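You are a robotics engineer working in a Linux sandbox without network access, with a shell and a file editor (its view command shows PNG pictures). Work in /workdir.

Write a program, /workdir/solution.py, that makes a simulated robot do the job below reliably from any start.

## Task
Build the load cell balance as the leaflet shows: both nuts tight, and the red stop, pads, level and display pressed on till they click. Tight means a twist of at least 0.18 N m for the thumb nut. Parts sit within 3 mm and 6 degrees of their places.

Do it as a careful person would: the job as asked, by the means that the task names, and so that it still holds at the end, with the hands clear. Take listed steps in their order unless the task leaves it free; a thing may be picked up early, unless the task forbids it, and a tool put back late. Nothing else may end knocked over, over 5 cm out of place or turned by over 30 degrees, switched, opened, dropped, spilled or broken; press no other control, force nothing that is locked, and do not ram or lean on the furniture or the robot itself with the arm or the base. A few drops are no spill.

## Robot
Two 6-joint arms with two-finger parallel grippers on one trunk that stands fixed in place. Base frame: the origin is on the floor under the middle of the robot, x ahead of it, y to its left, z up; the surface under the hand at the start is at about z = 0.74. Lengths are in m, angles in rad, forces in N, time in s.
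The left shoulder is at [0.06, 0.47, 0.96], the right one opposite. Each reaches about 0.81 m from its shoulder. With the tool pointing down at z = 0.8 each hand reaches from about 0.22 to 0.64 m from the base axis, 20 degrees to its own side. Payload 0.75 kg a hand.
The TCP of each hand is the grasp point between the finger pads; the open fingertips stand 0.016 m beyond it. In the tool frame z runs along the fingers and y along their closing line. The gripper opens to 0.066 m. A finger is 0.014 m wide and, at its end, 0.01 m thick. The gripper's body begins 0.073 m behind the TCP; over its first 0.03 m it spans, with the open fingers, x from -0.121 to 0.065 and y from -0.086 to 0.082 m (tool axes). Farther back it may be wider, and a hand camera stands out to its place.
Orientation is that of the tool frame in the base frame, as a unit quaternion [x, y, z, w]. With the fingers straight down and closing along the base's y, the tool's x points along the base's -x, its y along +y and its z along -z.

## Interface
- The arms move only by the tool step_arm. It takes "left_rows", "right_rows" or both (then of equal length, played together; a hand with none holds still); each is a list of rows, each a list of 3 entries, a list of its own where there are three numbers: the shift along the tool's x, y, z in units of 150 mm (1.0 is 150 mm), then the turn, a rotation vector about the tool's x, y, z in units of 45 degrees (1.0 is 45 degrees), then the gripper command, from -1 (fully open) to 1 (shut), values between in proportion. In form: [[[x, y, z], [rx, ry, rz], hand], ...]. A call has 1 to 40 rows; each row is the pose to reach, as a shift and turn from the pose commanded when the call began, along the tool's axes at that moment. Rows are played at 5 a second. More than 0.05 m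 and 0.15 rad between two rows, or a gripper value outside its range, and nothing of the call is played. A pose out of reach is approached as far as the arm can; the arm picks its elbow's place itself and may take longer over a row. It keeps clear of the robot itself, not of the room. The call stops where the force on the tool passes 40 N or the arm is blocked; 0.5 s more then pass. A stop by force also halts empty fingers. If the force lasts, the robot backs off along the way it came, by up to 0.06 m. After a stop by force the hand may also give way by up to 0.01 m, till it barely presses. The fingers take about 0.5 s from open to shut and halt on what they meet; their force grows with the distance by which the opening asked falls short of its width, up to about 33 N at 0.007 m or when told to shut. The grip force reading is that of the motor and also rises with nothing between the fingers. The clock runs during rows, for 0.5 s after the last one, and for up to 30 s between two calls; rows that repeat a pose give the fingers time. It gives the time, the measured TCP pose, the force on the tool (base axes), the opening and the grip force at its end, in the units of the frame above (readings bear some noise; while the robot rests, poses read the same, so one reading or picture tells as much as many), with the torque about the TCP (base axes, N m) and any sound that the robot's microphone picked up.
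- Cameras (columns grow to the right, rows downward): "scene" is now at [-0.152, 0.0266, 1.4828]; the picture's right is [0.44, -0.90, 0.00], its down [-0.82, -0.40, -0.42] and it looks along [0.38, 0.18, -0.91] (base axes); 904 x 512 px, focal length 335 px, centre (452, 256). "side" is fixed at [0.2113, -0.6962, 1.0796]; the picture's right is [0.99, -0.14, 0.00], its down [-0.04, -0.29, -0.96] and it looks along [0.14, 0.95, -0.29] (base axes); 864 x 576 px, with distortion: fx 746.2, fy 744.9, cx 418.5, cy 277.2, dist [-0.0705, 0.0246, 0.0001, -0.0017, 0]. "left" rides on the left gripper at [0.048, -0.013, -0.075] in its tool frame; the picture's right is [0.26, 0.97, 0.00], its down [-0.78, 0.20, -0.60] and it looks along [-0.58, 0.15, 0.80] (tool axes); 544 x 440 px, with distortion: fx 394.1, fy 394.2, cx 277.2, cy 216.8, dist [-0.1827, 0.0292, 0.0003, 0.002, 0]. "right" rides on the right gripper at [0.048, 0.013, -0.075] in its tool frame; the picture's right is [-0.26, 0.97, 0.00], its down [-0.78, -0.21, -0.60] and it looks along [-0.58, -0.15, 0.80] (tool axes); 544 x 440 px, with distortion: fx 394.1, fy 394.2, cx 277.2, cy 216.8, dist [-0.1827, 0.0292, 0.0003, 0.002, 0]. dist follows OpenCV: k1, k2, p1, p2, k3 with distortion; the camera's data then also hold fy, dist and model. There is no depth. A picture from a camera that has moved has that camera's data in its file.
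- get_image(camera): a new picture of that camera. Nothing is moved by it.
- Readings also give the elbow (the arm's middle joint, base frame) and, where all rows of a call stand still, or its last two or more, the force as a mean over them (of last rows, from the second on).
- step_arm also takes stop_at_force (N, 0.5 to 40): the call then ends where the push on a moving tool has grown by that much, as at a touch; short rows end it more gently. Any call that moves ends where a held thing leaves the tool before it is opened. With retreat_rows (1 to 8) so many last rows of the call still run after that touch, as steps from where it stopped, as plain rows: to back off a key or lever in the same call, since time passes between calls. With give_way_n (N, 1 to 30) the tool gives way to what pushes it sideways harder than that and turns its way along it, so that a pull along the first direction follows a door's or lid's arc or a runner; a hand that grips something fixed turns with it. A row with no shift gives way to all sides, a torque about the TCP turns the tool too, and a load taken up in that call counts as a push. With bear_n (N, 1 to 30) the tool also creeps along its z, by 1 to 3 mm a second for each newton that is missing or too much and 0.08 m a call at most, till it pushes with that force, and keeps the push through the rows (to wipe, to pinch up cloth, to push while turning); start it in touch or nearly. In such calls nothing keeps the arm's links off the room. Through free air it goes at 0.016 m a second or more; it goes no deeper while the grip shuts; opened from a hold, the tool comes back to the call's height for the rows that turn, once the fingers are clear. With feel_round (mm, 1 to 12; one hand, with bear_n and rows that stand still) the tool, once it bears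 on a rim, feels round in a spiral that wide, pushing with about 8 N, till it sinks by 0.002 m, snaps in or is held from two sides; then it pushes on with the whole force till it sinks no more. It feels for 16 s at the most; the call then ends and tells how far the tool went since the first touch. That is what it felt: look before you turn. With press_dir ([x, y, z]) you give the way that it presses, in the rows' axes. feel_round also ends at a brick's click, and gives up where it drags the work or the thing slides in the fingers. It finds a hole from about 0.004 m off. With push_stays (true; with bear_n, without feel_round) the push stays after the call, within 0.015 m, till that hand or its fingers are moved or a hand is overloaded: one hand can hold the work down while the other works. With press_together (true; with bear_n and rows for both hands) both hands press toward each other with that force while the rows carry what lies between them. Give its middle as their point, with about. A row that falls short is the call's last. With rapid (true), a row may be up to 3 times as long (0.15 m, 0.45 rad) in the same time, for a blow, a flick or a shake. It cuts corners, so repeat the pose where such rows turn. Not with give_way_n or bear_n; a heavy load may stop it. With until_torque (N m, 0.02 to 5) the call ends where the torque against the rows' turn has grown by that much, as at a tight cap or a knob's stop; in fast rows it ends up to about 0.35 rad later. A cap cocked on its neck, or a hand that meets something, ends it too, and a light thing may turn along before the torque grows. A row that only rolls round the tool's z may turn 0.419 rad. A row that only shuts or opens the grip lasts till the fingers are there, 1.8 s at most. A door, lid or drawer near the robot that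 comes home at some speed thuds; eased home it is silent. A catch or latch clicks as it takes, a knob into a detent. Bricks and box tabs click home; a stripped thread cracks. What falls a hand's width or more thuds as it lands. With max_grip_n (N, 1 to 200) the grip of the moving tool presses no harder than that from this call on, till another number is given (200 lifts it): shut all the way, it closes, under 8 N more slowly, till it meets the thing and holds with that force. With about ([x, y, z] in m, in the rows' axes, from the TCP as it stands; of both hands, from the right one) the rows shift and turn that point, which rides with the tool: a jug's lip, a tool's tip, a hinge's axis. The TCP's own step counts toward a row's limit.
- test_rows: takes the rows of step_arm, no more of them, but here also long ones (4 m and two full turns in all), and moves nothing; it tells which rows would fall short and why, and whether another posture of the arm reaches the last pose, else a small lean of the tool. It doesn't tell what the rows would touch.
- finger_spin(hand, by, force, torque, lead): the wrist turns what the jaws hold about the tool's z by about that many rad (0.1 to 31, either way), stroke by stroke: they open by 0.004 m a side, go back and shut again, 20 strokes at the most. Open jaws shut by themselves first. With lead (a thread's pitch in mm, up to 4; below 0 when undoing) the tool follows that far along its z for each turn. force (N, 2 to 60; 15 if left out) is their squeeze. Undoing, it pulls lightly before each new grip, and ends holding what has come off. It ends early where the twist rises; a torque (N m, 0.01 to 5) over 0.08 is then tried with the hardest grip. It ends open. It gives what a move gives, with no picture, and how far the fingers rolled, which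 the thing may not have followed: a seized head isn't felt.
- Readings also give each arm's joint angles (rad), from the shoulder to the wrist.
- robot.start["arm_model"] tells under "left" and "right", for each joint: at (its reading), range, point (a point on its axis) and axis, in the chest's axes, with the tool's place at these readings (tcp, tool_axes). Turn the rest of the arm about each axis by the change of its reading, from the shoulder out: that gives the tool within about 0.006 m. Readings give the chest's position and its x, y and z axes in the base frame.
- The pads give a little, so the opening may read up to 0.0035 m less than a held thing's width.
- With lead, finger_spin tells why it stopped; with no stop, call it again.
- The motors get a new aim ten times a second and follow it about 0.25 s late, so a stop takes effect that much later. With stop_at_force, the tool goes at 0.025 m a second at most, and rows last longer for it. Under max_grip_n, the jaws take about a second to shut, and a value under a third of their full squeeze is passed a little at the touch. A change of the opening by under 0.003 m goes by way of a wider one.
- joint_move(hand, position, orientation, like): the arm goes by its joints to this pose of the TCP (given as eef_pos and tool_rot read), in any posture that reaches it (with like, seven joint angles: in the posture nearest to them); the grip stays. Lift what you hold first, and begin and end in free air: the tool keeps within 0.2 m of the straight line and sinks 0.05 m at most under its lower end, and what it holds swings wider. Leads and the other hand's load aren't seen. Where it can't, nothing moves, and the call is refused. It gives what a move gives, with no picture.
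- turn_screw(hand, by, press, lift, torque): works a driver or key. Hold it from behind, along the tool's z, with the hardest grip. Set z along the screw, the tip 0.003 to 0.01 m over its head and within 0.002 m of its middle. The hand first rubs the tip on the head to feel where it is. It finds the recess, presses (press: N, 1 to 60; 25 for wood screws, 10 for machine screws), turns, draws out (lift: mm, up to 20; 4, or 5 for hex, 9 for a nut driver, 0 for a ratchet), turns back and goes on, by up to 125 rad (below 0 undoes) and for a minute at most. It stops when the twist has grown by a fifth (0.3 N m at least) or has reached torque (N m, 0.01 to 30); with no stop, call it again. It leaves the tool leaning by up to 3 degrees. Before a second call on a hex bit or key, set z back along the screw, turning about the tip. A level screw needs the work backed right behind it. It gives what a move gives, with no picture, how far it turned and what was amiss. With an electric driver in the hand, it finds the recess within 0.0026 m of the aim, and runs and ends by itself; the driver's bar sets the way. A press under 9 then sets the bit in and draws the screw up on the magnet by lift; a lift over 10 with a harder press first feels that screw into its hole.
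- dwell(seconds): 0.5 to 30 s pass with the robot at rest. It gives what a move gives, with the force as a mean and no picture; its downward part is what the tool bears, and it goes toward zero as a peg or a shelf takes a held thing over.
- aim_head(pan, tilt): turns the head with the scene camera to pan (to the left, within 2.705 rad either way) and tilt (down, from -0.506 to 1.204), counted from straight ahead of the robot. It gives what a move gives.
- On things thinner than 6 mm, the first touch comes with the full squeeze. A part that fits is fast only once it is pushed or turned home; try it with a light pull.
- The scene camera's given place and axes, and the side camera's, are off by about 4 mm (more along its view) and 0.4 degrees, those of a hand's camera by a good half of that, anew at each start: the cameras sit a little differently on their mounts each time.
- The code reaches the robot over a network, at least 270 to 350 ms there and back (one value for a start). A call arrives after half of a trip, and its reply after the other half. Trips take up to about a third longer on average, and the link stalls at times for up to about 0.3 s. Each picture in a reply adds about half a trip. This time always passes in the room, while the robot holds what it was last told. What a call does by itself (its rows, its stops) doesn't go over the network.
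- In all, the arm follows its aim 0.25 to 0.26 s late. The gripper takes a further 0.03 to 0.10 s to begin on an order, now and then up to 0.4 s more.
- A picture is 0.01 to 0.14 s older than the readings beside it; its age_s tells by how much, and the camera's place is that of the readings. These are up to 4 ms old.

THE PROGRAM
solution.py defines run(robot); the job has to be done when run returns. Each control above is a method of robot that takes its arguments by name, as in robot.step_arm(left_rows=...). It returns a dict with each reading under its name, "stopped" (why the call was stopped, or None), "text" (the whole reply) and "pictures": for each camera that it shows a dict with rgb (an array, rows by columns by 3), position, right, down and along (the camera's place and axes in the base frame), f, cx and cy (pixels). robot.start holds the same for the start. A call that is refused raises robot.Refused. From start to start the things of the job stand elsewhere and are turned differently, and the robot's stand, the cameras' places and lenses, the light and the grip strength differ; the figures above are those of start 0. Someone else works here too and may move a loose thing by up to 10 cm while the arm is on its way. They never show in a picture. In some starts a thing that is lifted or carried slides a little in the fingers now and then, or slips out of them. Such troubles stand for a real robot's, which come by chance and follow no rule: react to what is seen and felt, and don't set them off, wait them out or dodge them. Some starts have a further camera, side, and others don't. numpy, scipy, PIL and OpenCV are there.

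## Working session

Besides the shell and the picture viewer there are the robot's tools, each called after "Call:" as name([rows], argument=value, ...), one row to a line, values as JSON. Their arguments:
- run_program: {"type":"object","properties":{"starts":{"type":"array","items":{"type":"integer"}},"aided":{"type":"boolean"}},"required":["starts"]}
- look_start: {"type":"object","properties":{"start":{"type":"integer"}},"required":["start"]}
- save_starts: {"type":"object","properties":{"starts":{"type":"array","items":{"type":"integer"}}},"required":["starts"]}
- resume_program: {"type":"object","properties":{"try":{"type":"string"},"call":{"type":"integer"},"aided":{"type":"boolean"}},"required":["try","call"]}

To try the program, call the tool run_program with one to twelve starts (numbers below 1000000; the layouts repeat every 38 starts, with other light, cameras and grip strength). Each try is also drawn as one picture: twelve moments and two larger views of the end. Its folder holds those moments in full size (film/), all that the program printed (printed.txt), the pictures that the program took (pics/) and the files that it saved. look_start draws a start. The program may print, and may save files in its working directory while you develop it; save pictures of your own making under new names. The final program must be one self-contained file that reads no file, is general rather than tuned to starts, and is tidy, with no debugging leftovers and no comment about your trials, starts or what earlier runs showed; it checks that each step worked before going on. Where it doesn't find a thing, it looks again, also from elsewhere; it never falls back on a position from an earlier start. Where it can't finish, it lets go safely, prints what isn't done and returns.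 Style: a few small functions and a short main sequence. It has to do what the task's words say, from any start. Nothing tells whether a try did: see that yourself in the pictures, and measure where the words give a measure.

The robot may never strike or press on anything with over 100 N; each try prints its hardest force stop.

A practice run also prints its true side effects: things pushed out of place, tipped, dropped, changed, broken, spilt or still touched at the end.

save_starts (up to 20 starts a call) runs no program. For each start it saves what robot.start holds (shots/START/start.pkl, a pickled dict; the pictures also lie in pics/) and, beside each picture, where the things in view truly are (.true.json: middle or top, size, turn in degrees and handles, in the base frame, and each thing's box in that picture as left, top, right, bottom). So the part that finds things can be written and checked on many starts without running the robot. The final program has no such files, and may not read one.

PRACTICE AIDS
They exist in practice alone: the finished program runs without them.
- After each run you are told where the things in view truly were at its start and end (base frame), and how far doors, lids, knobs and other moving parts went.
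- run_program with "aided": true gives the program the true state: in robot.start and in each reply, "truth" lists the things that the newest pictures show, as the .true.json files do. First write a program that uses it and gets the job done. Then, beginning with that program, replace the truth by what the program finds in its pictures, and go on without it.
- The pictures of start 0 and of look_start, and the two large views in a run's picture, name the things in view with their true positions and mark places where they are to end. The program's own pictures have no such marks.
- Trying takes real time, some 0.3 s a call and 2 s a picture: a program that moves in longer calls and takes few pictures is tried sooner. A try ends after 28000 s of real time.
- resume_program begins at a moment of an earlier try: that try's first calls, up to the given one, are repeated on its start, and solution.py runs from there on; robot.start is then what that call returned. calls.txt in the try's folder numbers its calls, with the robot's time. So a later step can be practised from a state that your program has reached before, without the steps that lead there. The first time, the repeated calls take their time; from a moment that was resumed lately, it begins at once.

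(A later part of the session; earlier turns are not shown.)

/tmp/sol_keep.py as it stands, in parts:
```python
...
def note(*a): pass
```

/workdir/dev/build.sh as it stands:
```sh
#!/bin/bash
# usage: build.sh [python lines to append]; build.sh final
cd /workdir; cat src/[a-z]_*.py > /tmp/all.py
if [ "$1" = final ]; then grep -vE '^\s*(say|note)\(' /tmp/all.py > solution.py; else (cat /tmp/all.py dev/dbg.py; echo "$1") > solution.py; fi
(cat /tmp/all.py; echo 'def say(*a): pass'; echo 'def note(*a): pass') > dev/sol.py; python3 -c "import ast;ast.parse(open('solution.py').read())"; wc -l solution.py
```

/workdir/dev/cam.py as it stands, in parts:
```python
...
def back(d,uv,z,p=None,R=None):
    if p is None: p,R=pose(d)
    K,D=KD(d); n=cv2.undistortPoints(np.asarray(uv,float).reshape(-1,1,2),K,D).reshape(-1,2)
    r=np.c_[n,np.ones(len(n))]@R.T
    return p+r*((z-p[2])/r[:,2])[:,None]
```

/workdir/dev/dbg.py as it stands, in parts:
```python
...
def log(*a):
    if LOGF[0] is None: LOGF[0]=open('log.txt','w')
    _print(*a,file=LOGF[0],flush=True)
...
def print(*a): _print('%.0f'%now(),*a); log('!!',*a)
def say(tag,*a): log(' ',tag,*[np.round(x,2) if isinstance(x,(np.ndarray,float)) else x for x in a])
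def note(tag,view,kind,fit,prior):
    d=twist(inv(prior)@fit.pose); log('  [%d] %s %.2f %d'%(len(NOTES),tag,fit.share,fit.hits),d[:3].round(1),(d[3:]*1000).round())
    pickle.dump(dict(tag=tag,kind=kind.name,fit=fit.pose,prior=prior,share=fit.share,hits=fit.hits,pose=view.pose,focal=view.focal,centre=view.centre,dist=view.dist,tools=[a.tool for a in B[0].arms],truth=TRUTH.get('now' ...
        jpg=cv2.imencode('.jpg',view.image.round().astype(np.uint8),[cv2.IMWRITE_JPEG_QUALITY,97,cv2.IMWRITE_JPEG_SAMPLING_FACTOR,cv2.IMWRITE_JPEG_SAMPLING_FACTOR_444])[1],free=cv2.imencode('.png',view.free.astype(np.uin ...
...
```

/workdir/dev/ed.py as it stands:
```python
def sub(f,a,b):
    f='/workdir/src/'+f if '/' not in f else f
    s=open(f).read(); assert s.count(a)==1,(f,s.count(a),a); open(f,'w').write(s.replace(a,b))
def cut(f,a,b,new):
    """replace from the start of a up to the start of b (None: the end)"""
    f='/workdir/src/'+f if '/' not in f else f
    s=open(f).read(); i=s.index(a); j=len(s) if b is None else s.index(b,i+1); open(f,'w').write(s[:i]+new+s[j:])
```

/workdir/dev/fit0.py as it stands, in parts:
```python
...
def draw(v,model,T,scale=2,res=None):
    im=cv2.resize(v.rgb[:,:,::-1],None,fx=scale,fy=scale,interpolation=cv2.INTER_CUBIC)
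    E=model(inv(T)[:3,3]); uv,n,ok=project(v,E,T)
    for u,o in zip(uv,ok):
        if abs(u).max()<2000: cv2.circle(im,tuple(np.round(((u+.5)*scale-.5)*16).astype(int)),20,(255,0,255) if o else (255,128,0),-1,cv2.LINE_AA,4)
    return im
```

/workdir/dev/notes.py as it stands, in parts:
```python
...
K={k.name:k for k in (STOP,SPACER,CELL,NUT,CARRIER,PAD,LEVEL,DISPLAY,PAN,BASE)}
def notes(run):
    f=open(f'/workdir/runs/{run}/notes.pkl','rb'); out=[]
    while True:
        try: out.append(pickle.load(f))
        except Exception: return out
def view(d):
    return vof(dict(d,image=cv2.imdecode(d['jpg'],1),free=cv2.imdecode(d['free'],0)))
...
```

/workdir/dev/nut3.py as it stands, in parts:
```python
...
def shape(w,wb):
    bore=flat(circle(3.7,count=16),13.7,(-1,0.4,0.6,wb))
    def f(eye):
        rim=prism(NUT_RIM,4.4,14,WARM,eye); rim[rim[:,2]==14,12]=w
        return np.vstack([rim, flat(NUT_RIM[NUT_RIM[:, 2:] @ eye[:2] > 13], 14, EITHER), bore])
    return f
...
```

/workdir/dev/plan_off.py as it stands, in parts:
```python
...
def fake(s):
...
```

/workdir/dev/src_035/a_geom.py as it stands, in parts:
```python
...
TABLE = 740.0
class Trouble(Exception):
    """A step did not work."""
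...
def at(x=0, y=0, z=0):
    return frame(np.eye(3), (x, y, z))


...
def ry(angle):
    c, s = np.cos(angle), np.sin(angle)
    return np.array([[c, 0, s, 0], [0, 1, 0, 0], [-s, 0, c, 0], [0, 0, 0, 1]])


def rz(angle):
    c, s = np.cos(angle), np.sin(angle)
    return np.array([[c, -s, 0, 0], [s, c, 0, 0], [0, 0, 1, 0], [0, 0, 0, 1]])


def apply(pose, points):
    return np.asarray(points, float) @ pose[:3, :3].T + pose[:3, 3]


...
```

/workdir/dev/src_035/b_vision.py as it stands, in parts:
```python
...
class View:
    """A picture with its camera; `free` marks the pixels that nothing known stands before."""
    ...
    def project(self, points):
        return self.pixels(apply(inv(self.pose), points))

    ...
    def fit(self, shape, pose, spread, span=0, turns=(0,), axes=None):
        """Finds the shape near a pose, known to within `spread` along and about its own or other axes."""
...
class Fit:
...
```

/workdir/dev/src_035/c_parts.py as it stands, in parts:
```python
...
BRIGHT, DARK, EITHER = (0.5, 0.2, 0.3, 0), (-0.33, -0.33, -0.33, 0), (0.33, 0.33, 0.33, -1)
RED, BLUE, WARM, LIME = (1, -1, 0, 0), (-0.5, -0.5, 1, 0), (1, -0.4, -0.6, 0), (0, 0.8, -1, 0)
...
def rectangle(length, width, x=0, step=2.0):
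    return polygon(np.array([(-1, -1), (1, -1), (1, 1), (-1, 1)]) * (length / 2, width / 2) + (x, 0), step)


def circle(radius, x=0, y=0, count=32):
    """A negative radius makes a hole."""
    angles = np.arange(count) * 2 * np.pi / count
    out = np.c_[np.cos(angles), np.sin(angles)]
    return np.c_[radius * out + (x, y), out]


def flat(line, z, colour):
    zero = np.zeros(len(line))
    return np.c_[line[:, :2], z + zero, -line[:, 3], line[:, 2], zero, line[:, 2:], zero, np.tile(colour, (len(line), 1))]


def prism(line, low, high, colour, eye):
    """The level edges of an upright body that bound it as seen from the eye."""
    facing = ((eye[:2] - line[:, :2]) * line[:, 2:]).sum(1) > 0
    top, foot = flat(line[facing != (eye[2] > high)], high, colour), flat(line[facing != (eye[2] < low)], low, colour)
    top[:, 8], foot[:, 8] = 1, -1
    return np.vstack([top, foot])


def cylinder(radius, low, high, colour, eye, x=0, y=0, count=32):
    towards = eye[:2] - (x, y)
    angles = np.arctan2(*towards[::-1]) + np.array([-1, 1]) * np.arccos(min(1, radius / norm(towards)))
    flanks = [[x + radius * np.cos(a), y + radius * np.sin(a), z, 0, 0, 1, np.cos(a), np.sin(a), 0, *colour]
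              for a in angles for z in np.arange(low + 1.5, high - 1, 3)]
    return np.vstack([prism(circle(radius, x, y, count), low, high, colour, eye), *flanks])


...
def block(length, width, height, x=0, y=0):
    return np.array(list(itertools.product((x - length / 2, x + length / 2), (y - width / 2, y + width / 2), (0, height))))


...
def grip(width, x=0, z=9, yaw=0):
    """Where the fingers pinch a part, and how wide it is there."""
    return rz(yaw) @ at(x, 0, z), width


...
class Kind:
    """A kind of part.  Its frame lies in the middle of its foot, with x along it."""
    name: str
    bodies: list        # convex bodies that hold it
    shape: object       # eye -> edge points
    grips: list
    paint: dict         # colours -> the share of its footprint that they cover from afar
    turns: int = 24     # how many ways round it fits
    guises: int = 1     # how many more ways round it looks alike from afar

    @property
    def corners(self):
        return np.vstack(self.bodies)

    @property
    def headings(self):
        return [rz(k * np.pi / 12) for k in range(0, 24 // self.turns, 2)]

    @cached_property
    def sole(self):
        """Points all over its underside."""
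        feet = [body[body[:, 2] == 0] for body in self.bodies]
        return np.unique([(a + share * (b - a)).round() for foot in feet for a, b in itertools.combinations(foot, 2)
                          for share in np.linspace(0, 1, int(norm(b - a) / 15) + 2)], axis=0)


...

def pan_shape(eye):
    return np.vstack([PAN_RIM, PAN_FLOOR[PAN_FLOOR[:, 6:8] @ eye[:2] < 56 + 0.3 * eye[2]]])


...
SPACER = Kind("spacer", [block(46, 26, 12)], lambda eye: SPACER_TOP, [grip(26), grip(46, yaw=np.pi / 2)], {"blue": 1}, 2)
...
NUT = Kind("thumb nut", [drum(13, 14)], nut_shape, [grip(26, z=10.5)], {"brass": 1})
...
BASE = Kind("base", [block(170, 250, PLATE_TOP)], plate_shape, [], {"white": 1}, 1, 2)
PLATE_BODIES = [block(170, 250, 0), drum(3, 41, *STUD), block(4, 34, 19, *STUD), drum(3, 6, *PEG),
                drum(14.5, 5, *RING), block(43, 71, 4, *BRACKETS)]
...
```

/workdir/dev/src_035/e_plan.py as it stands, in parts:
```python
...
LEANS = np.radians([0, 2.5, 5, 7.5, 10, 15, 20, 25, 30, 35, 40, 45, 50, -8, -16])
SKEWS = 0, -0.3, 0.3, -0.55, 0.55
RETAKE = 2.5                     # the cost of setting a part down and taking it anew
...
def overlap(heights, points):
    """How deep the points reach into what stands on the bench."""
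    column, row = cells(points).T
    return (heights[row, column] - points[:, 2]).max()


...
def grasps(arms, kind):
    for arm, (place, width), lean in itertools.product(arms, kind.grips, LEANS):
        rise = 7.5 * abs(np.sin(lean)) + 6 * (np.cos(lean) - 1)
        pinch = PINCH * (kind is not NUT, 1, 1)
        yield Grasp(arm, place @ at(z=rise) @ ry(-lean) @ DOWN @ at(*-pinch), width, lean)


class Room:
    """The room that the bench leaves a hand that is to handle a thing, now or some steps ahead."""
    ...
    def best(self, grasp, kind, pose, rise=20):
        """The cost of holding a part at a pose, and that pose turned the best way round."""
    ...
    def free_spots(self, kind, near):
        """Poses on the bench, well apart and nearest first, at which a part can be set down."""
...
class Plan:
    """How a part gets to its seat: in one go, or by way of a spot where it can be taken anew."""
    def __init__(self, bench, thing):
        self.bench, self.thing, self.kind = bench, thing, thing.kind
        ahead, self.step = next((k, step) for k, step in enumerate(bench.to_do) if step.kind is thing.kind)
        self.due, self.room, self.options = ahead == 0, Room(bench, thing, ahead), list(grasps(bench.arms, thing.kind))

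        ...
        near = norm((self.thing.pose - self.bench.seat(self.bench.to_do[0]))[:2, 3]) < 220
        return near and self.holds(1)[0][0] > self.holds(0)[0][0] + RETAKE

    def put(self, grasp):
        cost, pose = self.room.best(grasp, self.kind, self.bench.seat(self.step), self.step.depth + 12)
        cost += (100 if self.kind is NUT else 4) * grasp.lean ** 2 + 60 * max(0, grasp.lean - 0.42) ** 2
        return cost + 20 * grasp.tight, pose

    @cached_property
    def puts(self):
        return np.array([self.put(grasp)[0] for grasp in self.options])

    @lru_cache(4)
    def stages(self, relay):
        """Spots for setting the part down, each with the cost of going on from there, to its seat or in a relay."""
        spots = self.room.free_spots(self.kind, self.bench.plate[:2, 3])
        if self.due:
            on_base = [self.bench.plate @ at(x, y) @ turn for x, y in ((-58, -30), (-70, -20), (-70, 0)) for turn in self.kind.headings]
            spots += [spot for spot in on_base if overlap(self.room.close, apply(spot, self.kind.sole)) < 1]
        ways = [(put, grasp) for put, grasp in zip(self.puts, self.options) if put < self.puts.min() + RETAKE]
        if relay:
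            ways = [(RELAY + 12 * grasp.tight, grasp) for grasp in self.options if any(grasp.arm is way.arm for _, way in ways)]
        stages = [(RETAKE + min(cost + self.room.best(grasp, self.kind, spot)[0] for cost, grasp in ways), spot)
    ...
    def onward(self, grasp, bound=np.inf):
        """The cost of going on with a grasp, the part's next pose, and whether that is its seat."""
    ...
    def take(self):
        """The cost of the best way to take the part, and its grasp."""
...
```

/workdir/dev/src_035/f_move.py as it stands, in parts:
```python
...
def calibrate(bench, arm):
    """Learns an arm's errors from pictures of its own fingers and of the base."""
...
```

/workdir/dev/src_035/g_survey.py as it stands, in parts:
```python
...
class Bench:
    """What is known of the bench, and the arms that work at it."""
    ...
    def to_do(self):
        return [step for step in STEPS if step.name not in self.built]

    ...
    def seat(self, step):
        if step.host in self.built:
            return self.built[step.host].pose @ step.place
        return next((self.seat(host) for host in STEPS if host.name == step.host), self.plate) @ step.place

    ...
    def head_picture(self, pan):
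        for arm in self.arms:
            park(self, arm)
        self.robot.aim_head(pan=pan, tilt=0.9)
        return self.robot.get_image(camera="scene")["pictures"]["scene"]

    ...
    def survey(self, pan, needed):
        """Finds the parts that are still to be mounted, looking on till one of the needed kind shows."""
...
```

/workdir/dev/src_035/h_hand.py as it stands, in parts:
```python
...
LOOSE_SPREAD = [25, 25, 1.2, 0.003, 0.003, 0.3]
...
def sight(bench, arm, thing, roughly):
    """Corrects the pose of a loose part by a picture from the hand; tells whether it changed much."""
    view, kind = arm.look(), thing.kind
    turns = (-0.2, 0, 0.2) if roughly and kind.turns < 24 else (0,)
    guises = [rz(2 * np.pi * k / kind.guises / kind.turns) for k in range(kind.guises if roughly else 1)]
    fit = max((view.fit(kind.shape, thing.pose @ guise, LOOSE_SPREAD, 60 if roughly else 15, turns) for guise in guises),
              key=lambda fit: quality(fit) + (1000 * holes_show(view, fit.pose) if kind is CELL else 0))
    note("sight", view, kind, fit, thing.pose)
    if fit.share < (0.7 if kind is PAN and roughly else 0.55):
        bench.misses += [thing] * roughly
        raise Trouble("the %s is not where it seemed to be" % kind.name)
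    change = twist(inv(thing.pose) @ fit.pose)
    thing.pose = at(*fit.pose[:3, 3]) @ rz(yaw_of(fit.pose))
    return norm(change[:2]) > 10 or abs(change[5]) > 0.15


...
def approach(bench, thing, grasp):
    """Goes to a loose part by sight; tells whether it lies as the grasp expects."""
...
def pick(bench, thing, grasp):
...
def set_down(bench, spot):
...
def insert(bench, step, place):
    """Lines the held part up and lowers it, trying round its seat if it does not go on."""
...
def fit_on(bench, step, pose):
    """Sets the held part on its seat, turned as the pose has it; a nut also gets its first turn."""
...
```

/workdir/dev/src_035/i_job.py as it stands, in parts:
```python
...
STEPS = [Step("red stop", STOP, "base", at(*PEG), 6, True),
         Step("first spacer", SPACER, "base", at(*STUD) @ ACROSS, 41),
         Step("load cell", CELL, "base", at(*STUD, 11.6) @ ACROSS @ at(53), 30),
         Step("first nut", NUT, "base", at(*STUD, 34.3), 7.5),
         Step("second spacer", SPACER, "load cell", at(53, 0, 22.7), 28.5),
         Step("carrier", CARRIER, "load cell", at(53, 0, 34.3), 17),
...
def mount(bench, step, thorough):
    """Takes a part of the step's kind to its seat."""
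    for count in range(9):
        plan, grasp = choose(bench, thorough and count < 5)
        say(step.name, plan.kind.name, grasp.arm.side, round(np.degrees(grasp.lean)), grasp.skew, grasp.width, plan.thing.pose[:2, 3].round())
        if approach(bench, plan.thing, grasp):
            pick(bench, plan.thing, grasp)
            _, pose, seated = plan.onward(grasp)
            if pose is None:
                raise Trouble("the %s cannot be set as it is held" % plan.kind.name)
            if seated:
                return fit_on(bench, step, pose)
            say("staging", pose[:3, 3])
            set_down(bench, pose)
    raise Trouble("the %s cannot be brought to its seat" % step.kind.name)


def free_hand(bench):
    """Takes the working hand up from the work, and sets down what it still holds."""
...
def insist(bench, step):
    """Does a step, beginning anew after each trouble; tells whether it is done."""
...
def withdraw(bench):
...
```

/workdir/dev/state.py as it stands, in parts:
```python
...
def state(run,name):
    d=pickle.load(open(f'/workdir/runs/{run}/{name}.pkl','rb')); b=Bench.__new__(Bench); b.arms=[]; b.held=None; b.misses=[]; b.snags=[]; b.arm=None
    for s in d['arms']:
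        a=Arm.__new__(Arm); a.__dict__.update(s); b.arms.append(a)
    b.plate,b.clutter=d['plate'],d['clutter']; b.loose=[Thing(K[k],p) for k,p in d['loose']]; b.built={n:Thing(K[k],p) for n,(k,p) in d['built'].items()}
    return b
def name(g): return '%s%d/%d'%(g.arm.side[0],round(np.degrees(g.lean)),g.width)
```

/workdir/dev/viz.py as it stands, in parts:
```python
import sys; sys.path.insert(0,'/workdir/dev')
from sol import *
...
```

View /tmp/n.png

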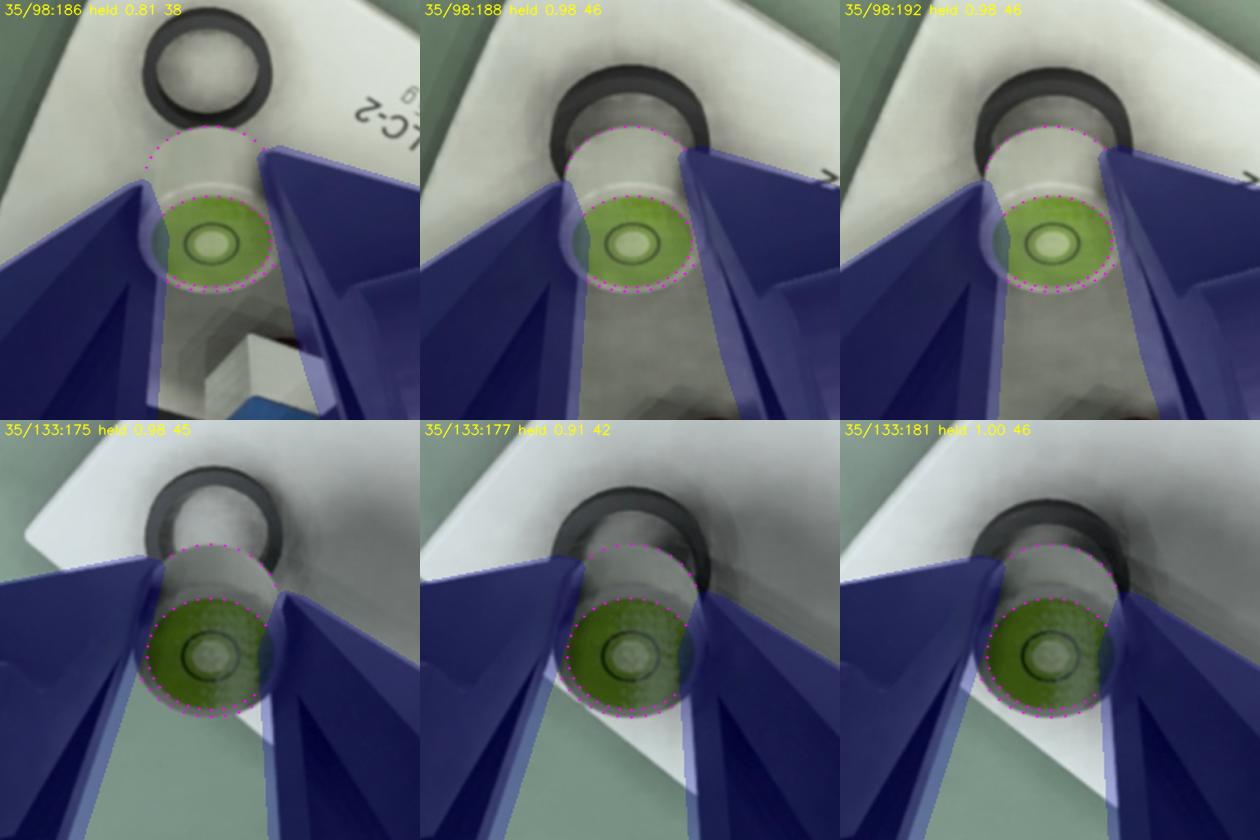

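```bash
cd /workdir; cat dev/ed.py; cat dev/state.py; cat dev/viz.py | head -40; cat > /tmp/e1.py <<'EOF'
import sys; sys.path.insert(0,'/workdir/dev')
from ed import *
sub('src/c_parts.py','''    guises: int = 1     # how many more ways round it looks alike from afar

''','''    guises: int = 1     # how many more ways round it looks alike from afar
    righted: tuple = () # if it has fallen over: what a quarter turn makes of it, and that turn

    @property
    def upright(self):
        return self.righted[0].upright if self.righted else self

''')
sub('src/c_parts.py','''def pan_shape(eye):''','''def whole_nut(eye):
    """A nut as it shows from beside or below, with its boss."""
    boss = flat(circle(8.2), 0, EITHER)
    clear = norm(boss[:, :2] + (eye - boss[:, :3])[:, :2] * 4.4 / max(eye[2], 1), axis=1) > 13
    return np.vstack([cylinder(12.75, 4.4, 14, WARM, eye, count=48), boss[clear & ((boss[:, 6:8] @ eye[:2] > 0) | (eye[2] < 0))]])


def whole_spacer(eye):
    return prism(rectangle(46, 26), 0.2, 11.8, BLUE, eye)


def fallen(kind, shape, size, turns, heading=0):
    """A kind as it lies when it has fallen over, with its top toward x."""
    length, width, height = size
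    rest, nearly = (at(z=height / 2) @ ry(angle) @ rz(heading) @ at(z=-length / 2) for angle in (np.pi / 2, 1.4))

    def tipped(eye):
        rows = shape(apply(inv(rest), eye))
        return np.c_[apply(rest, rows[:, :3]), *(rows[:, k:k + 3] @ rest[:3, :3].T for k in (3, 6)), rows[:, 9:]]
    grips = [grip(width, 3 * np.cos(yaw), max(9, height / 2), yaw) for yaw in (0, np.pi)]
    return Kind(kind.name, [block(*size)], tipped, grips, {}, turns, righted=(kind, inv(nearly)))


def pan_shape(eye):''')
sub('src/c_parts.py','''PLATE_BODIES = [''','''NUT_ON_RIM = fallen(NUT, whole_nut, (14, 26, 26), 1)
POSTURES = {NUT: [NUT, NUT_ON_RIM, fallen(NUT_ON_RIM, NUT_ON_RIM.shape, (26, 26, 14), 24)],
            SPACER: [SPACER, fallen(SPACER, whole_spacer, (12, 26, 46), 2), fallen(SPACER, whole_spacer, (12, 46, 26), 2, np.pi / 2)]}
PLATE_BODIES = [''')
EOF
python3 /tmp/e1.py; python3 --version; grep -n "sight" runs/031_start108/log.txt | tail -12; grep -n '!!' runs/031_start108/log.txt | head
```

```text
def sub(f,a,b):
    f='/workdir/src/'+f if '/' not in f else f
    s=open(f).read(); assert s.count(a)==1,(f,s.count(a),a); open(f,'w').write(s.replace(a,b))
def cut(f,a,b,new):
    """replace from the start of a up to the start of b (None: the end)"""
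    f='/workdir/src/'+f if '/' not in f else f
    s=open(f).read(); i=s.index(a); j=len(s) if b is None else s.index(b,i+1); open(f,'w').write(s[:i]+new+s[j:])
from viz import *
import sol
K={k.name:k for k in (STOP,SPACER,CELL,NUT,CARRIER,PAD,LEVEL,DISPLAY,PAN,BASE)}
def state(run,name):
    d=pickle.load(open(f'/workdir/runs/{run}/{name}.pkl','rb')); b=Bench.__new__(Bench); b.arms=[]; b.held=None; b.misses=[]; b.snags=[]; b.arm=None
    for s in d['arms']:
        a=Arm.__new__(Arm); a.__dict__.update(s); b.arms.append(a)
    b.plate,b.clutter=d['plate'],d['clutter']; b.loose=[Thing(K[k],p) for k,p in d['loose']]; b.built={n:Thing(K[k],p) for n,(k,p) in d['built'].items()}
    return b
def name(g): return '%s%d/%d'%(g.arm.side[0],round(np.degrees(g.lean)),g.width)
import sys; sys.path.insert(0,'/workdir/dev')
from sol import *
from mont import mont
import pickle, json
np.set_printoptions(precision=3,suppress=True,linewidth=220)
def load(path):
    d=json.load(open(path.replace('.png','.json'))); d['rgb']=cv2.imread(path)[:,:,::-1].copy(); return d
def draw(v,items=(),scale=2,gamma=0.8,mask=True,crop=None,text=None):
    im=(255*(v.image[:,:,::-1]/255)**gamma)
    if mask: im=im*(1-0.25*(1-v.free[...,None]))+(1-v.free[...,None])*np.array([50,0,0])
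    im=cv2.resize(np.clip(im,0,255).astype(np.uint8),None,fx=scale,fy=scale,interpolation=cv2.INTER_CUBIC)
    cols=[(255,0,255),(0,255,255),(255,255,0),(0,0,255)]
    for k,(shape,pose) in enumerate(items):
        _,uv,n,c,ok=v.outline(shape,inv(v.pose)@pose)
        for u,o in zip(uv,ok):
            if abs(u).max()<2000 and (o or not mask): cv2.circle(im,tuple(np.round(((u+.5)*scale-.5)*16).astype(int)),18,cols[k%4],-1,cv2.LINE_AA,4)
    if crop is not None:
        u,w=crop; u=np.array(u)*scale; x0,y0=np.clip((u-w*scale/2).astype(int),0,np.array(im.shape[1::-1])-w*scale); im=im[y0:y0+w*scale,x0:x0+w*scale].copy()
    if text: cv2.putText(im,text,(4,16),0,0.5,(0,255,255),1,cv2.LINE_AA)
    return im
def vof(d):
    v=View.__new__(View); v.image=d['image'].astype(np.float32); v.free=d['free'].astype(np.float32); v.focal,v.centre,v.dist,v.pose=d['focal'],d['centre'],d['dist'],d['pose']; return v
def logof(n):
    import glob; return pickle.load(open(glob.glob('/workdir/runs/%03d_*/log.pkl'%n)[0],'rb'))
Python 3.13.15
75:  [30] sight 0.78 126 [ 0.  -0.  -0.3] [0. 1. 0.]
97:  [38] sight 0.88 74 [-4.4  0.4  0. ] [-0. -0. -0.]
98:  [39] sight 0.89 75 [0.1 0.2 0.3] [-0. -0. -0.]
153:  [63] sight 0.89 101 [ 0.3 -1.7  0.3] [0. 0. 4.]
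154:  [64] sight 0.88 100 [-0.2 -0.2  0.1] [0. 0. 1.]
160:  [66] sight 0.95 108 [-1.2  0.9 -0.1] [ 0. -0.  4.]
161:  [67] sight 0.88 100 [-0.3 -0.   0.1] [ 0. -0.  1.]
187:  [78] sight 0.30 34 [-8.4  3.8  0.1] [ -0.   0. -67.]
200:  [79] sight 0.37 42 [21.4 11.7 -0.1] [ -0.   0. -89.]
213:  [80] sight 0.29 33 [-0.9 -5.7  0.2] [  0.   0. 262.]
226:  [81] sight 0.41 47 [ 0.2 -2.5 -0.4] [   0.    0. -244.]
239:  [82] sight 0.38 43 [-1.5 -2.2 -0.2] [   0.    0. -252.]
166:!! second spacer: the spacer is not to be seen in the fingers
175:!! second spacer: the second spacer is not to be seen on its seat
188:!! second spacer: the spacer is not where it seemed to be
201:!! second spacer: the spacer is not where it seemed to be
214:!! second spacer: the spacer is not where it seemed to be
227:!! second spacer: the spacer is not where it seemed to be
240:!! second spacer: the spacer is not where it seemed to be
242:!! Not done: second spacer, carrier, second nut, pad 1, pad 2, pad 3, pad 4, level, display, pan
```

```bash
cd /workdir; dev/build.sh >/dev/null; cat > dev/tip_v.py <<'EOF'
from notes import *
import glob,time
ims=[]
for run in sorted(glob.glob('/workdir/runs/0[23][0-9]_start*')):
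    run=run.split('/')[-1]
    if int(run[:3])<25: continue
    try: N=notes(run)
    except Exception: continue
    for i,d in enumerate(N):
        if d['tag']=='sight' and d['kind'] in('thumb nut','spacer') and d['share']<0.7:
            v=view(d); kind=K[d['kind']]; t=time.time(); best=[]
            for other in POSTURES[kind]:
                best.append(max(((v.fit(other.shape,d['prior']@h,LOOSE_SPREAD,60),other) for h in other.headings),key=lambda f:f[0].share))
            print(run,i,d['kind'],'%.2f'%d['share'],['%.2f/%d'%(f.share,f.hits) for f,_ in best],'%.1fs'%(time.time()-t))
            f,o=max(best,key=lambda f:f[0].share)
            if f.share>0.55 and o is not kind:
                im=draw(v,[(o.shape,f.pose)],crop=(v.project(apply(f.pose,o.corners.mean(0))),170),text='%s:%d %.2f'%(run,i,f.share)); ims.append(im)
ims=ims[:12]
while len(ims)%4: ims.append(ims[0]*0)
cv2.imwrite('/tmp/n.png',np.vstack([np.hstack(ims[i:i+4]) for i in range(0,len(ims),4)]))
EOF
dev/py dev/tip_v.py
```

```text
025_start30 87 thumb nut 0.59 ['0.86/71', '0.37/26', '0.30/26'] 1.8s
028_start82 78 spacer 0.00 ['0.00/0', '0.04/3', '0.00/0'] 1.7s
028_start92 38 thumb nut 0.05 ['0.06/5', '0.12/10', '0.00/0'] 2.0s
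031_start101 20 spacer 0.01 ['0.04/3', '0.03/1', '0.00/0'] 3.0s
031_start107 20 spacer 0.01 ['0.02/2', '0.07/5', '0.00/0'] 2.4s
031_start108 78 spacer 0.30 ['0.26/30', '1.00/72', '0.64/46'] 1.8s
031_start108 79 spacer 0.37 ['0.31/35', '1.00/72', '0.46/33'] 1.9s
031_start108 80 spacer 0.29 ['0.29/33', '0.93/63', '0.50/36'] 1.8s
031_start108 81 spacer 0.41 ['0.44/50', '1.00/72', '0.44/32'] 1.6s
031_start108 82 spacer 0.38 ['0.31/35', '1.00/72', '0.43/31'] 1.8s
032_start110 38 thumb nut 0.61 ['0.85/70', '0.34/24', '0.30/26'] 1.7s
032_start110 39 thumb nut 0.47 ['0.83/69', '0.28/24', '0.21/18'] 1.5s
032_start110 40 thumb nut 0.57 ['0.82/68', '0.33/23', '0.29/25'] 1.4s
032_start110 41 thumb nut 0.45 ['0.82/67', '0.27/23', '0.20/17'] 1.3s
032_start110 43 thumb nut 0.56 ['0.83/68', '0.24/21', '0.24/21'] 1.4s
032_start110 93 thumb nut 0.52 ['0.84/70', '0.34/24', '0.22/19'] 1.4s
032_start110 94 thumb nut 0.46 ['0.83/69', '0.31/27', '0.20/17'] 1.4s
032_start110 95 thumb nut 0.30 ['0.33/29', '0.40/26', '0.27/23'] 2.0s
033_start122 70 spacer 0.00 ['0.13/12', '0.14/10', '0.11/5'] 3.7s
033_start128 94 thumb nut 0.69 ['0.71/60', '0.40/27', '0.34/29'] 1.7s
033_start140 70 spacer 0.18 ['0.15/17', '0.29/21', '0.10/7'] 3.1s
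035_start121 69 spacer 0.00 ['0.00/0', '0.00/0', '0.00/0'] 2.5s
035_start121 105 thumb nut 0.28 ['0.31/27', '0.39/24', '0.31/27'] 1.6s
035_start121 106 thumb nut 0.48 ['0.45/38', '0.37/26', '0.92/79'] 1.4s
035_start121 107 thumb nut 0.38 ['0.50/42', '0.34/24', '0.93/80'] 1.2s
035_start121 108 thumb nut 0.28 ['0.30/26', '0.39/27', '0.28/24'] 1.2s
035_start121 109 thumb nut 0.43 ['0.55/46', '0.37/26', '0.92/79'] 1.4s
035_start121 110 thumb nut 0.24 ['0.22/19', '0.40/28', '0.21/18'] 1.2s
035_start121 111 thumb nut 0.34 ['0.30/26', '0.29/25', '0.33/28'] 1.4s
035_start121 112 thumb nut 0.29 ['0.29/25', '0.46/25', '0.36/31'] 1.3s
035_start133 95 thumb nut 0.64 ['0.73/59', '0.31/22', '0.50/43'] 1.3s
035_start135 26 spacer 0.00 ['0.02/2', '0.11/5', '0.02/1'] 1.7s
```

View /tmp/n.png

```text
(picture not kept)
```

```bash
cd /workdir; grep -n "righted\|POSTURES" src/*.py | cut -c1-120; cat > /tmp/e2.py <<'EOF'
import sys; sys.path.insert(0,'/workdir/dev')
from ed import *
sub('h_hand.py','''    note("sight", view, kind, fit, thing.pose)
''','''    for posture in POSTURES.get(kind.upright, []) if roughly and fit.share < 0.75 else []:
        for heading in posture.headings:
            other = view.fit(posture.shape, thing.pose @ heading, LOOSE_SPREAD, 60)
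            if other.share > max(fit.share, 0.7) and other.hits > 30:
                fit, thing.kind = other, posture
    note("sight", view, thing.kind, fit, thing.pose)
''')
sub('h_hand.py','''    return norm(change[:2]) > 10 or abs(change[5]) > 0.15''','''    return norm(change[:2]) > 10 or abs(change[5]) > 0.15 or thing.kind is not kind''')
sub('e_plan.py','''SKEWS = 0,''','''STEEP_BACK = np.radians(-35)     # a lean that only serves to right a fallen part
SKEWS = 0,''')
sub('e_plan.py','''itertools.product(arms, kind.grips, LEANS):''','''itertools.product(arms, kind.grips, [*LEANS, STEEP_BACK] if kind.righted else LEANS):''')
sub('e_plan.py','''if step.kind is thing.kind)''','''if step.kind is thing.kind.upright)''')
sub('e_plan.py','''    def put(self, grasp):
''','''    def right(self, grasp):
        """The cost of setting a fallen part down a quarter turn nearer to upright, and its pose then."""
        kind, turn = self.kind.righted
        grasp = replace(grasp, hold=turn @ grasp.hold)
        spots = self.spots if grasp.hold[2, 2] < -0.6 else []
        return min((self.room.best(grasp, kind, spot) for spot in spots), key=lambda option: option[0], default=(np.inf, None))

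    def put(self, grasp):
        if self.kind.righted:
            return self.right(grasp)
''')
sub('e_plan.py','''    @cached_property
    def puts(self):''','''    @cached_property
    def spots(self):
        kind = self.kind.righted[0] if self.kind.righted else self.kind
        return self.room.free_spots(kind, self.bench.plate[:2, 3])

    @cached_property
    def puts(self):''')
sub('i_job.py','''            _, pose, seated = plan.onward(grasp)
            if pose is None:
                raise Trouble("the %s cannot be set as it is held" % plan.kind.name)
            if seated:
                return fit_on(bench, step, pose)
''','''            _, pose, last = plan.onward(grasp)
            if pose is None:
                raise Trouble("the %s cannot be set as it is held" % plan.kind.name)
            if last and plan.kind is step.kind:
                return fit_on(bench, step, pose)
            if last:
                plan.thing.kind, turn = plan.kind.righted
                grasp.hold = turn @ grasp.hold
''')
EOF
python3 /tmp/e2.py; sed -n 75,125p src/e_plan.py
```

```text
src/c_parts.py:118:    righted: tuple = () # if it has fallen over: what a quarter turn makes of it, and that turn
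src/c_parts.py:122:        return self.righted[0].upright if self.righted else self
src/c_parts.py:179:    return Kind(kind.name, [block(*size)], tipped, grips, {}, turns, righted=(kind, inv(nearly)))
src/c_parts.py:204:POSTURES = {NUT: [NUT, NUT_ON_RIM, fallen(NUT_ON_RIM, NUT_ON_RIM.shape, (26, 26, 14), 24)],
            if cost < best[0]:
                hand = apply(tool, points) - margins
                cost += grasp.arm.strain(at(z=rise) @ tool) + np.clip(overlap(self.wide, hand) / 15, 0, 4)
                cost += 3 * sum(norm((tool - snag)[:3, 3]) < 20 and abs(tool[:3, 1] @ snag[:3, 1]) > 0.9 for snag in self.snags)
                if cost < best[0] and overlap(self.close, hand) < 0:
                    best = cost, turned
        return best

    def free_spots(self, kind, near):
        """Poses on the bench, well apart and nearest first, at which a part can be set down."""
        radius = norm(kind.corners[:, :2], axis=1).max()
        taken = widen(np.maximum(self.known, self.clutter), radius + 18) > TABLE + 1
        points = np.argwhere(~taken)[:, ::-1] * CELL_SIZE + MAP_CORNER
        spots = []
        while len(points) and len(spots) < 8:
            spots.append(points[norm(points - near, axis=1).argmin()])
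            points = points[norm(points - spots[-1], axis=1) > 60]
        return [at(*spot, TABLE) @ turn for spot in spots for turn in kind.headings]


class Plan:
    """How a part gets to its seat: in one go, or by way of a spot where it can be taken anew."""

    def __init__(self, bench, thing):
        self.bench, self.thing, self.kind = bench, thing, thing.kind
        ahead, self.step = next((k, step) for k, step in enumerate(bench.to_do) if step.kind is thing.kind.upright)
        self.due, self.room, self.options = ahead == 0, Room(bench, thing, ahead), list(grasps(bench.arms, thing.kind))

    def holds(self, ahead):
        """The ways to take the part where it lies, cheapest first: cost, grasp and the part's pose as grasped."""
        room, holds = Room(self.bench, self.thing, ahead), []
        for grasp, skew in itertools.product(self.options, SKEWS if self.kind in (SPACER, CELL, DISPLAY) else (0,)):
            grasp = replace(grasp, skew=skew)
            if grasp.span < OPEN:
                cost, pose = room.best(grasp, self.kind, self.thing.pose)
                holds.append((cost + 2.5 * grasp.lean ** 2 + 12 * abs(skew) + 12 * grasp.tight, grasp, pose))
        return sorted(holds, key=lambda hold: hold[0])

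    def hemmed_in(self):
        """Whether the next step would make the part much harder to take."""
        near = norm((self.thing.pose - self.bench.seat(self.bench.to_do[0]))[:2, 3]) < 220
        return near and self.holds(1)[0][0] > self.holds(0)[0][0] + RETAKE

    def right(self, grasp):
        """The cost of setting a fallen part down a quarter turn nearer to upright, and its pose then."""
        kind, turn = self.kind.righted
        grasp = replace(grasp, hold=turn @ grasp.hold)
        spots = self.spots if grasp.hold[2, 2] < -0.6 else []
        return min((self.room.best(grasp, kind, spot) for spot in spots), key=lambda option: option[0], default=(np.inf, None))

    def put(self, grasp):
```

```bash
cd /workdir; cat > /tmp/e3.py <<'EOF'
import sys; sys.path.insert(0,'/workdir/dev')
from ed import *
cut('e_plan.py','    def right(self, grasp):','        cost, pose = self.room.best(grasp, self.kind, self.bench.seat','''    def right(self, grasp):
        """The cost of setting a fallen part down a quarter turn nearer to upright, and its pose then."""
        kind, grasp = self.kind.righted(grasp)
        spots = self.room.free_spots(kind, self.bench.plate[:2, 3]) if grasp.hold[2, 2] < -0.6 else []
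        return min((self.room.best(grasp, kind, spot) for spot in spots), key=lambda option: option[0], default=(np.inf, None))

    def put(self, grasp):
        if self.kind.fell_from:
            return self.right(grasp)
''')
cut('e_plan.py','''    @cached_property
    def spots(self):''','''    @cached_property
    def puts''','')
sub('e_plan.py','if kind.righted else LEANS','if kind.fell_from else LEANS')
cut('c_parts.py','    righted: tuple','''    @property
    def corners''','''    fell_from: "Kind" = None
    fall: np.ndarray = None   # the turn by which it fell from that

    @property
    def upright(self):
        return self.fell_from.upright if self.fell_from else self

    def righted(self, grasp):
        """What a fallen part and its grasp are once the hand has turned it back."""
        holds = [inv(self.fall) @ rz(2 * np.pi * k / self.turns) @ grasp.hold for k in range(self.turns)]
        return self.fell_from, replace(grasp, hold=min(holds, key=lambda hold: hold[2, 2]))

''')
sub('c_parts.py','turns, righted=(kind, inv(nearly)))','turns, fell_from=kind, fall=nearly)')
sub('i_job.py','''                plan.thing.kind, turn = plan.kind.righted
                grasp.hold = turn @ grasp.hold
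''','''                plan.thing.kind, grasp = plan.kind.righted(grasp)
                bench.held = plan.thing, grasp
''')
EOF
python3 /tmp/e3.py; dev/build.sh >/dev/null; cat > dev/tip_p.py <<'EOF'
from state import *
import time
def sim(b,t,verbose=False):
    out=[]
    for n in range(7):
        if not t.kind.fell_from: return out+['UP']
        p=Plan(b,t); c,g=p.take()
        if g is None: return out+['NONE']
        _,pose,last=p.onward(g)
        if pose is None: return out+['NOPOSE']
        out.append(name(g)+('R' if last else 's'))
        if last:
            t.kind,g2=t.kind.righted(g); out[-1]+='(%.0f)'%np.degrees(np.arccos(-g2.hold[2,2]))
        t.pose=pose
    return out
rng=np.random.default_rng(int(sys.argv[1]))
for run,st,up in (('035_start121','carrier',NUT),('035_start123','first nut',SPACER),('035_start98','load cell',NUT),('035_start119','red stop',SPACER),('035_start133','carrier',NUT),('035_start125','first nut',SPACER)):
    for kind in POSTURES[up][1:]:
        for k in range(2):
            b=state(run,st); t=next(t for t in b.loose if t.kind is up); old=t.pose
            room=Room(b,t)
            while True:
                s=rng.random(); xy=old[:2,3]*s+(1-s)*b.seat(b.to_do[0])[:2,3]+rng.normal(0,30,2)
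                on=(abs(apply(inv(b.plate),(*xy,0))[:2])<(80,120)).all()
                pose=at(*xy,TABLE+14*on)@rz(rng.random()*6.28)
                if overlap(room.close,apply(pose,kind.sole))<1 and overlap(b.clutter,apply(pose,kind.sole))<15: break
            t.kind,t.pose=kind,pose; t0=time.time()
            print(run,kind.name,np.ptp(kind.corners,axis=0),pose[:3,3].round(),*sim(b,t),'%.0fs'%(time.time()-t0),flush=True)
EOF
timeout 550 dev/py dev/tip_p.py 0
```

```text
035_start121 thumb nut [14. 26. 26.] [486. 240. 740.] l-8/26s l-35/26R(45) UP 2s
035_start121 thumb nut [14. 26. 26.] [468. 222. 740.] NONE 0s
035_start121 thumb nut [26. 26. 14.] [498. 174. 754.] l-35/26R(45) l5/26s r45/26R(35) UP 5s
035_start121 thumb nut [26. 26. 14.] [482.  98. 754.] NONE 0s
035_start123 spacer [12. 26. 46.] [435. 230. 740.] l-35/26R(45) UP 1s
035_start123 spacer [12. 26. 46.] [400. 167. 754.] l-8/26s l-35/26R(45) UP 2s
035_start123 spacer [12. 46. 26.] [455. 244. 740.] l0/46s l-35/46R(45) UP 2s
035_start123 spacer [12. 46. 26.] [551. 352. 740.] l0/46s l-35/46R(45) UP 3s
035_start98 thumb nut [14. 26. 26.] [320. 134. 740.] l0/26s r-35/26R(45) UP 2s
035_start98 thumb nut [14. 26. 26.] [337.  86. 740.] NONE 0s
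035_start98 thumb nut [26. 26. 14.] [331.  84. 740.] r40/26R(40) r45/26R(35) UP 4s
035_start98 thumb nut [26. 26. 14.] [333. 111. 740.] r40/26R(40) r45/26R(35) UP 4s
035_start119 spacer [12. 26. 46.] [491. 216. 740.] l-35/26R(45) UP 1s
035_start119 spacer [12. 26. 46.] [528. 260. 740.] l0/26s l-35/26R(45) UP 2s
035_start119 spacer [12. 46. 26.] [500. 226. 740.] l0/46s l-35/46R(45) UP 2s
035_start119 spacer [12. 46. 26.] [449. 209. 740.] l0/46s l-35/46R(45) UP 2s
035_start133 thumb nut [14. 26. 26.] [534. 297. 740.] l-35/26R(45) UP 1s
035_start133 thumb nut [14. 26. 26.] [468. 226. 740.] l15/26s l-35/26R(45) UP 3s
035_start133 thumb nut [26. 26. 14.] [533. 273. 740.] l40/26R(40) l45/26R(35) UP 5s
035_start133 thumb nut [26. 26. 14.] [473. 206. 740.] l10/26s r-35/26R(45) l5/26s l-35/26R(45) UP 9s
035_start125 spacer [12. 26. 46.] [528. 255. 740.] l-35/26R(45) UP 1s
035_start125 spacer [12. 26. 46.] [555. 199. 740.] l2/26s l-35/26R(45) UP 2s
035_start125 spacer [12. 46. 26.] [595. 306. 740.] l40/46s r-35/46R(45) UP 3s
035_start125 spacer [12. 46. 26.] [637. 291. 740.] l-35/46R(45) UP 1s
```

```bash
cd /workdir; cat > /tmp/tip_test.py <<'EOF'
UNTIL="second nut"
def reverse(target):
    h=np.ptp(target.corners,axis=0)[2]/2
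    fall=at(z=h)@ry(0.085)@at(z=-h)@target.fall
    return replace(target.fell_from,fell_from=target,fall=inv(fall),grips=target.fell_from.grips[:2])
def tip(bench,thing,target):
    thing.kind=fake=reverse(target); KINDS.setdefault(fake.name,fake)
    for _ in range(6):
        plan=Plan(bench,thing); plan.due=True; cost,grasp=plan.take()
        if grasp is None: return log('cannot tip')
        say('TIP',fake.name,grasp.arm.side,np.degrees(grasp.lean),grasp.width,thing.pose[:3,3])
        ok=approach(bench,thing,grasp); thing.kind=fake
        if ok:
            pick(bench,thing,grasp); _,pose,last=plan.onward(grasp)
            if last:
                thing.kind,grasp=fake.righted(grasp); bench.held=thing,grasp
            set_down(bench,pose)
            if last: return
_run=run
def run(robot):
    bench=Bench(robot)
    for arm in bench.arms: arm.rest()
    bench.survey(0.2,NUT)
    for arm in bench.arms: calibrate(bench,arm)
    spacers=[t for t in bench.loose if t.kind is SPACER]; nuts=[t for t in bench.loose if t.kind is NUT]
    for thing,targets in ((spacers[0],POSTURES[SPACER][1:2]),(spacers[1],POSTURES[SPACER][2:]),(nuts[0],POSTURES[NUT][1:2]),(nuts[1],POSTURES[NUT][1:])):
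        up=thing.kind
        try:
            for target in targets: tip(bench,thing,target)
        except Trouble as t:
            print('tipping',t); free_hand(bench)
        thing.kind=up
    bench.survey(0.2,NUT); log('TIPPED'); note('tipped',View(bench.head_picture(0.2)),BASE,Fit(bench.plate,1,1,None),bench.plate)
    left=[step.name for step in itertools.dropwhile(lambda step: insist(bench,step),STEPS)]
    withdraw(bench); print('left',left)
EOF
sed -i 's/say(step.name, plan.kind.name, grasp.arm.side/say(step.name, plan.kind.name, np.ptp(plan.kind.corners, axis=0), grasp.arm.side/' src/i_job.py
sed -i 's/pickle.dump(dict(tag=tag,kind=kind.name,/pickle.dump(dict(tag=tag,kind=kind.name,size=np.ptp(kind.corners,axis=0),/' dev/dbg.py
dev/build.sh "$(cat /tmp/tip_test.py)"
```

```text
1659 solution.py
```

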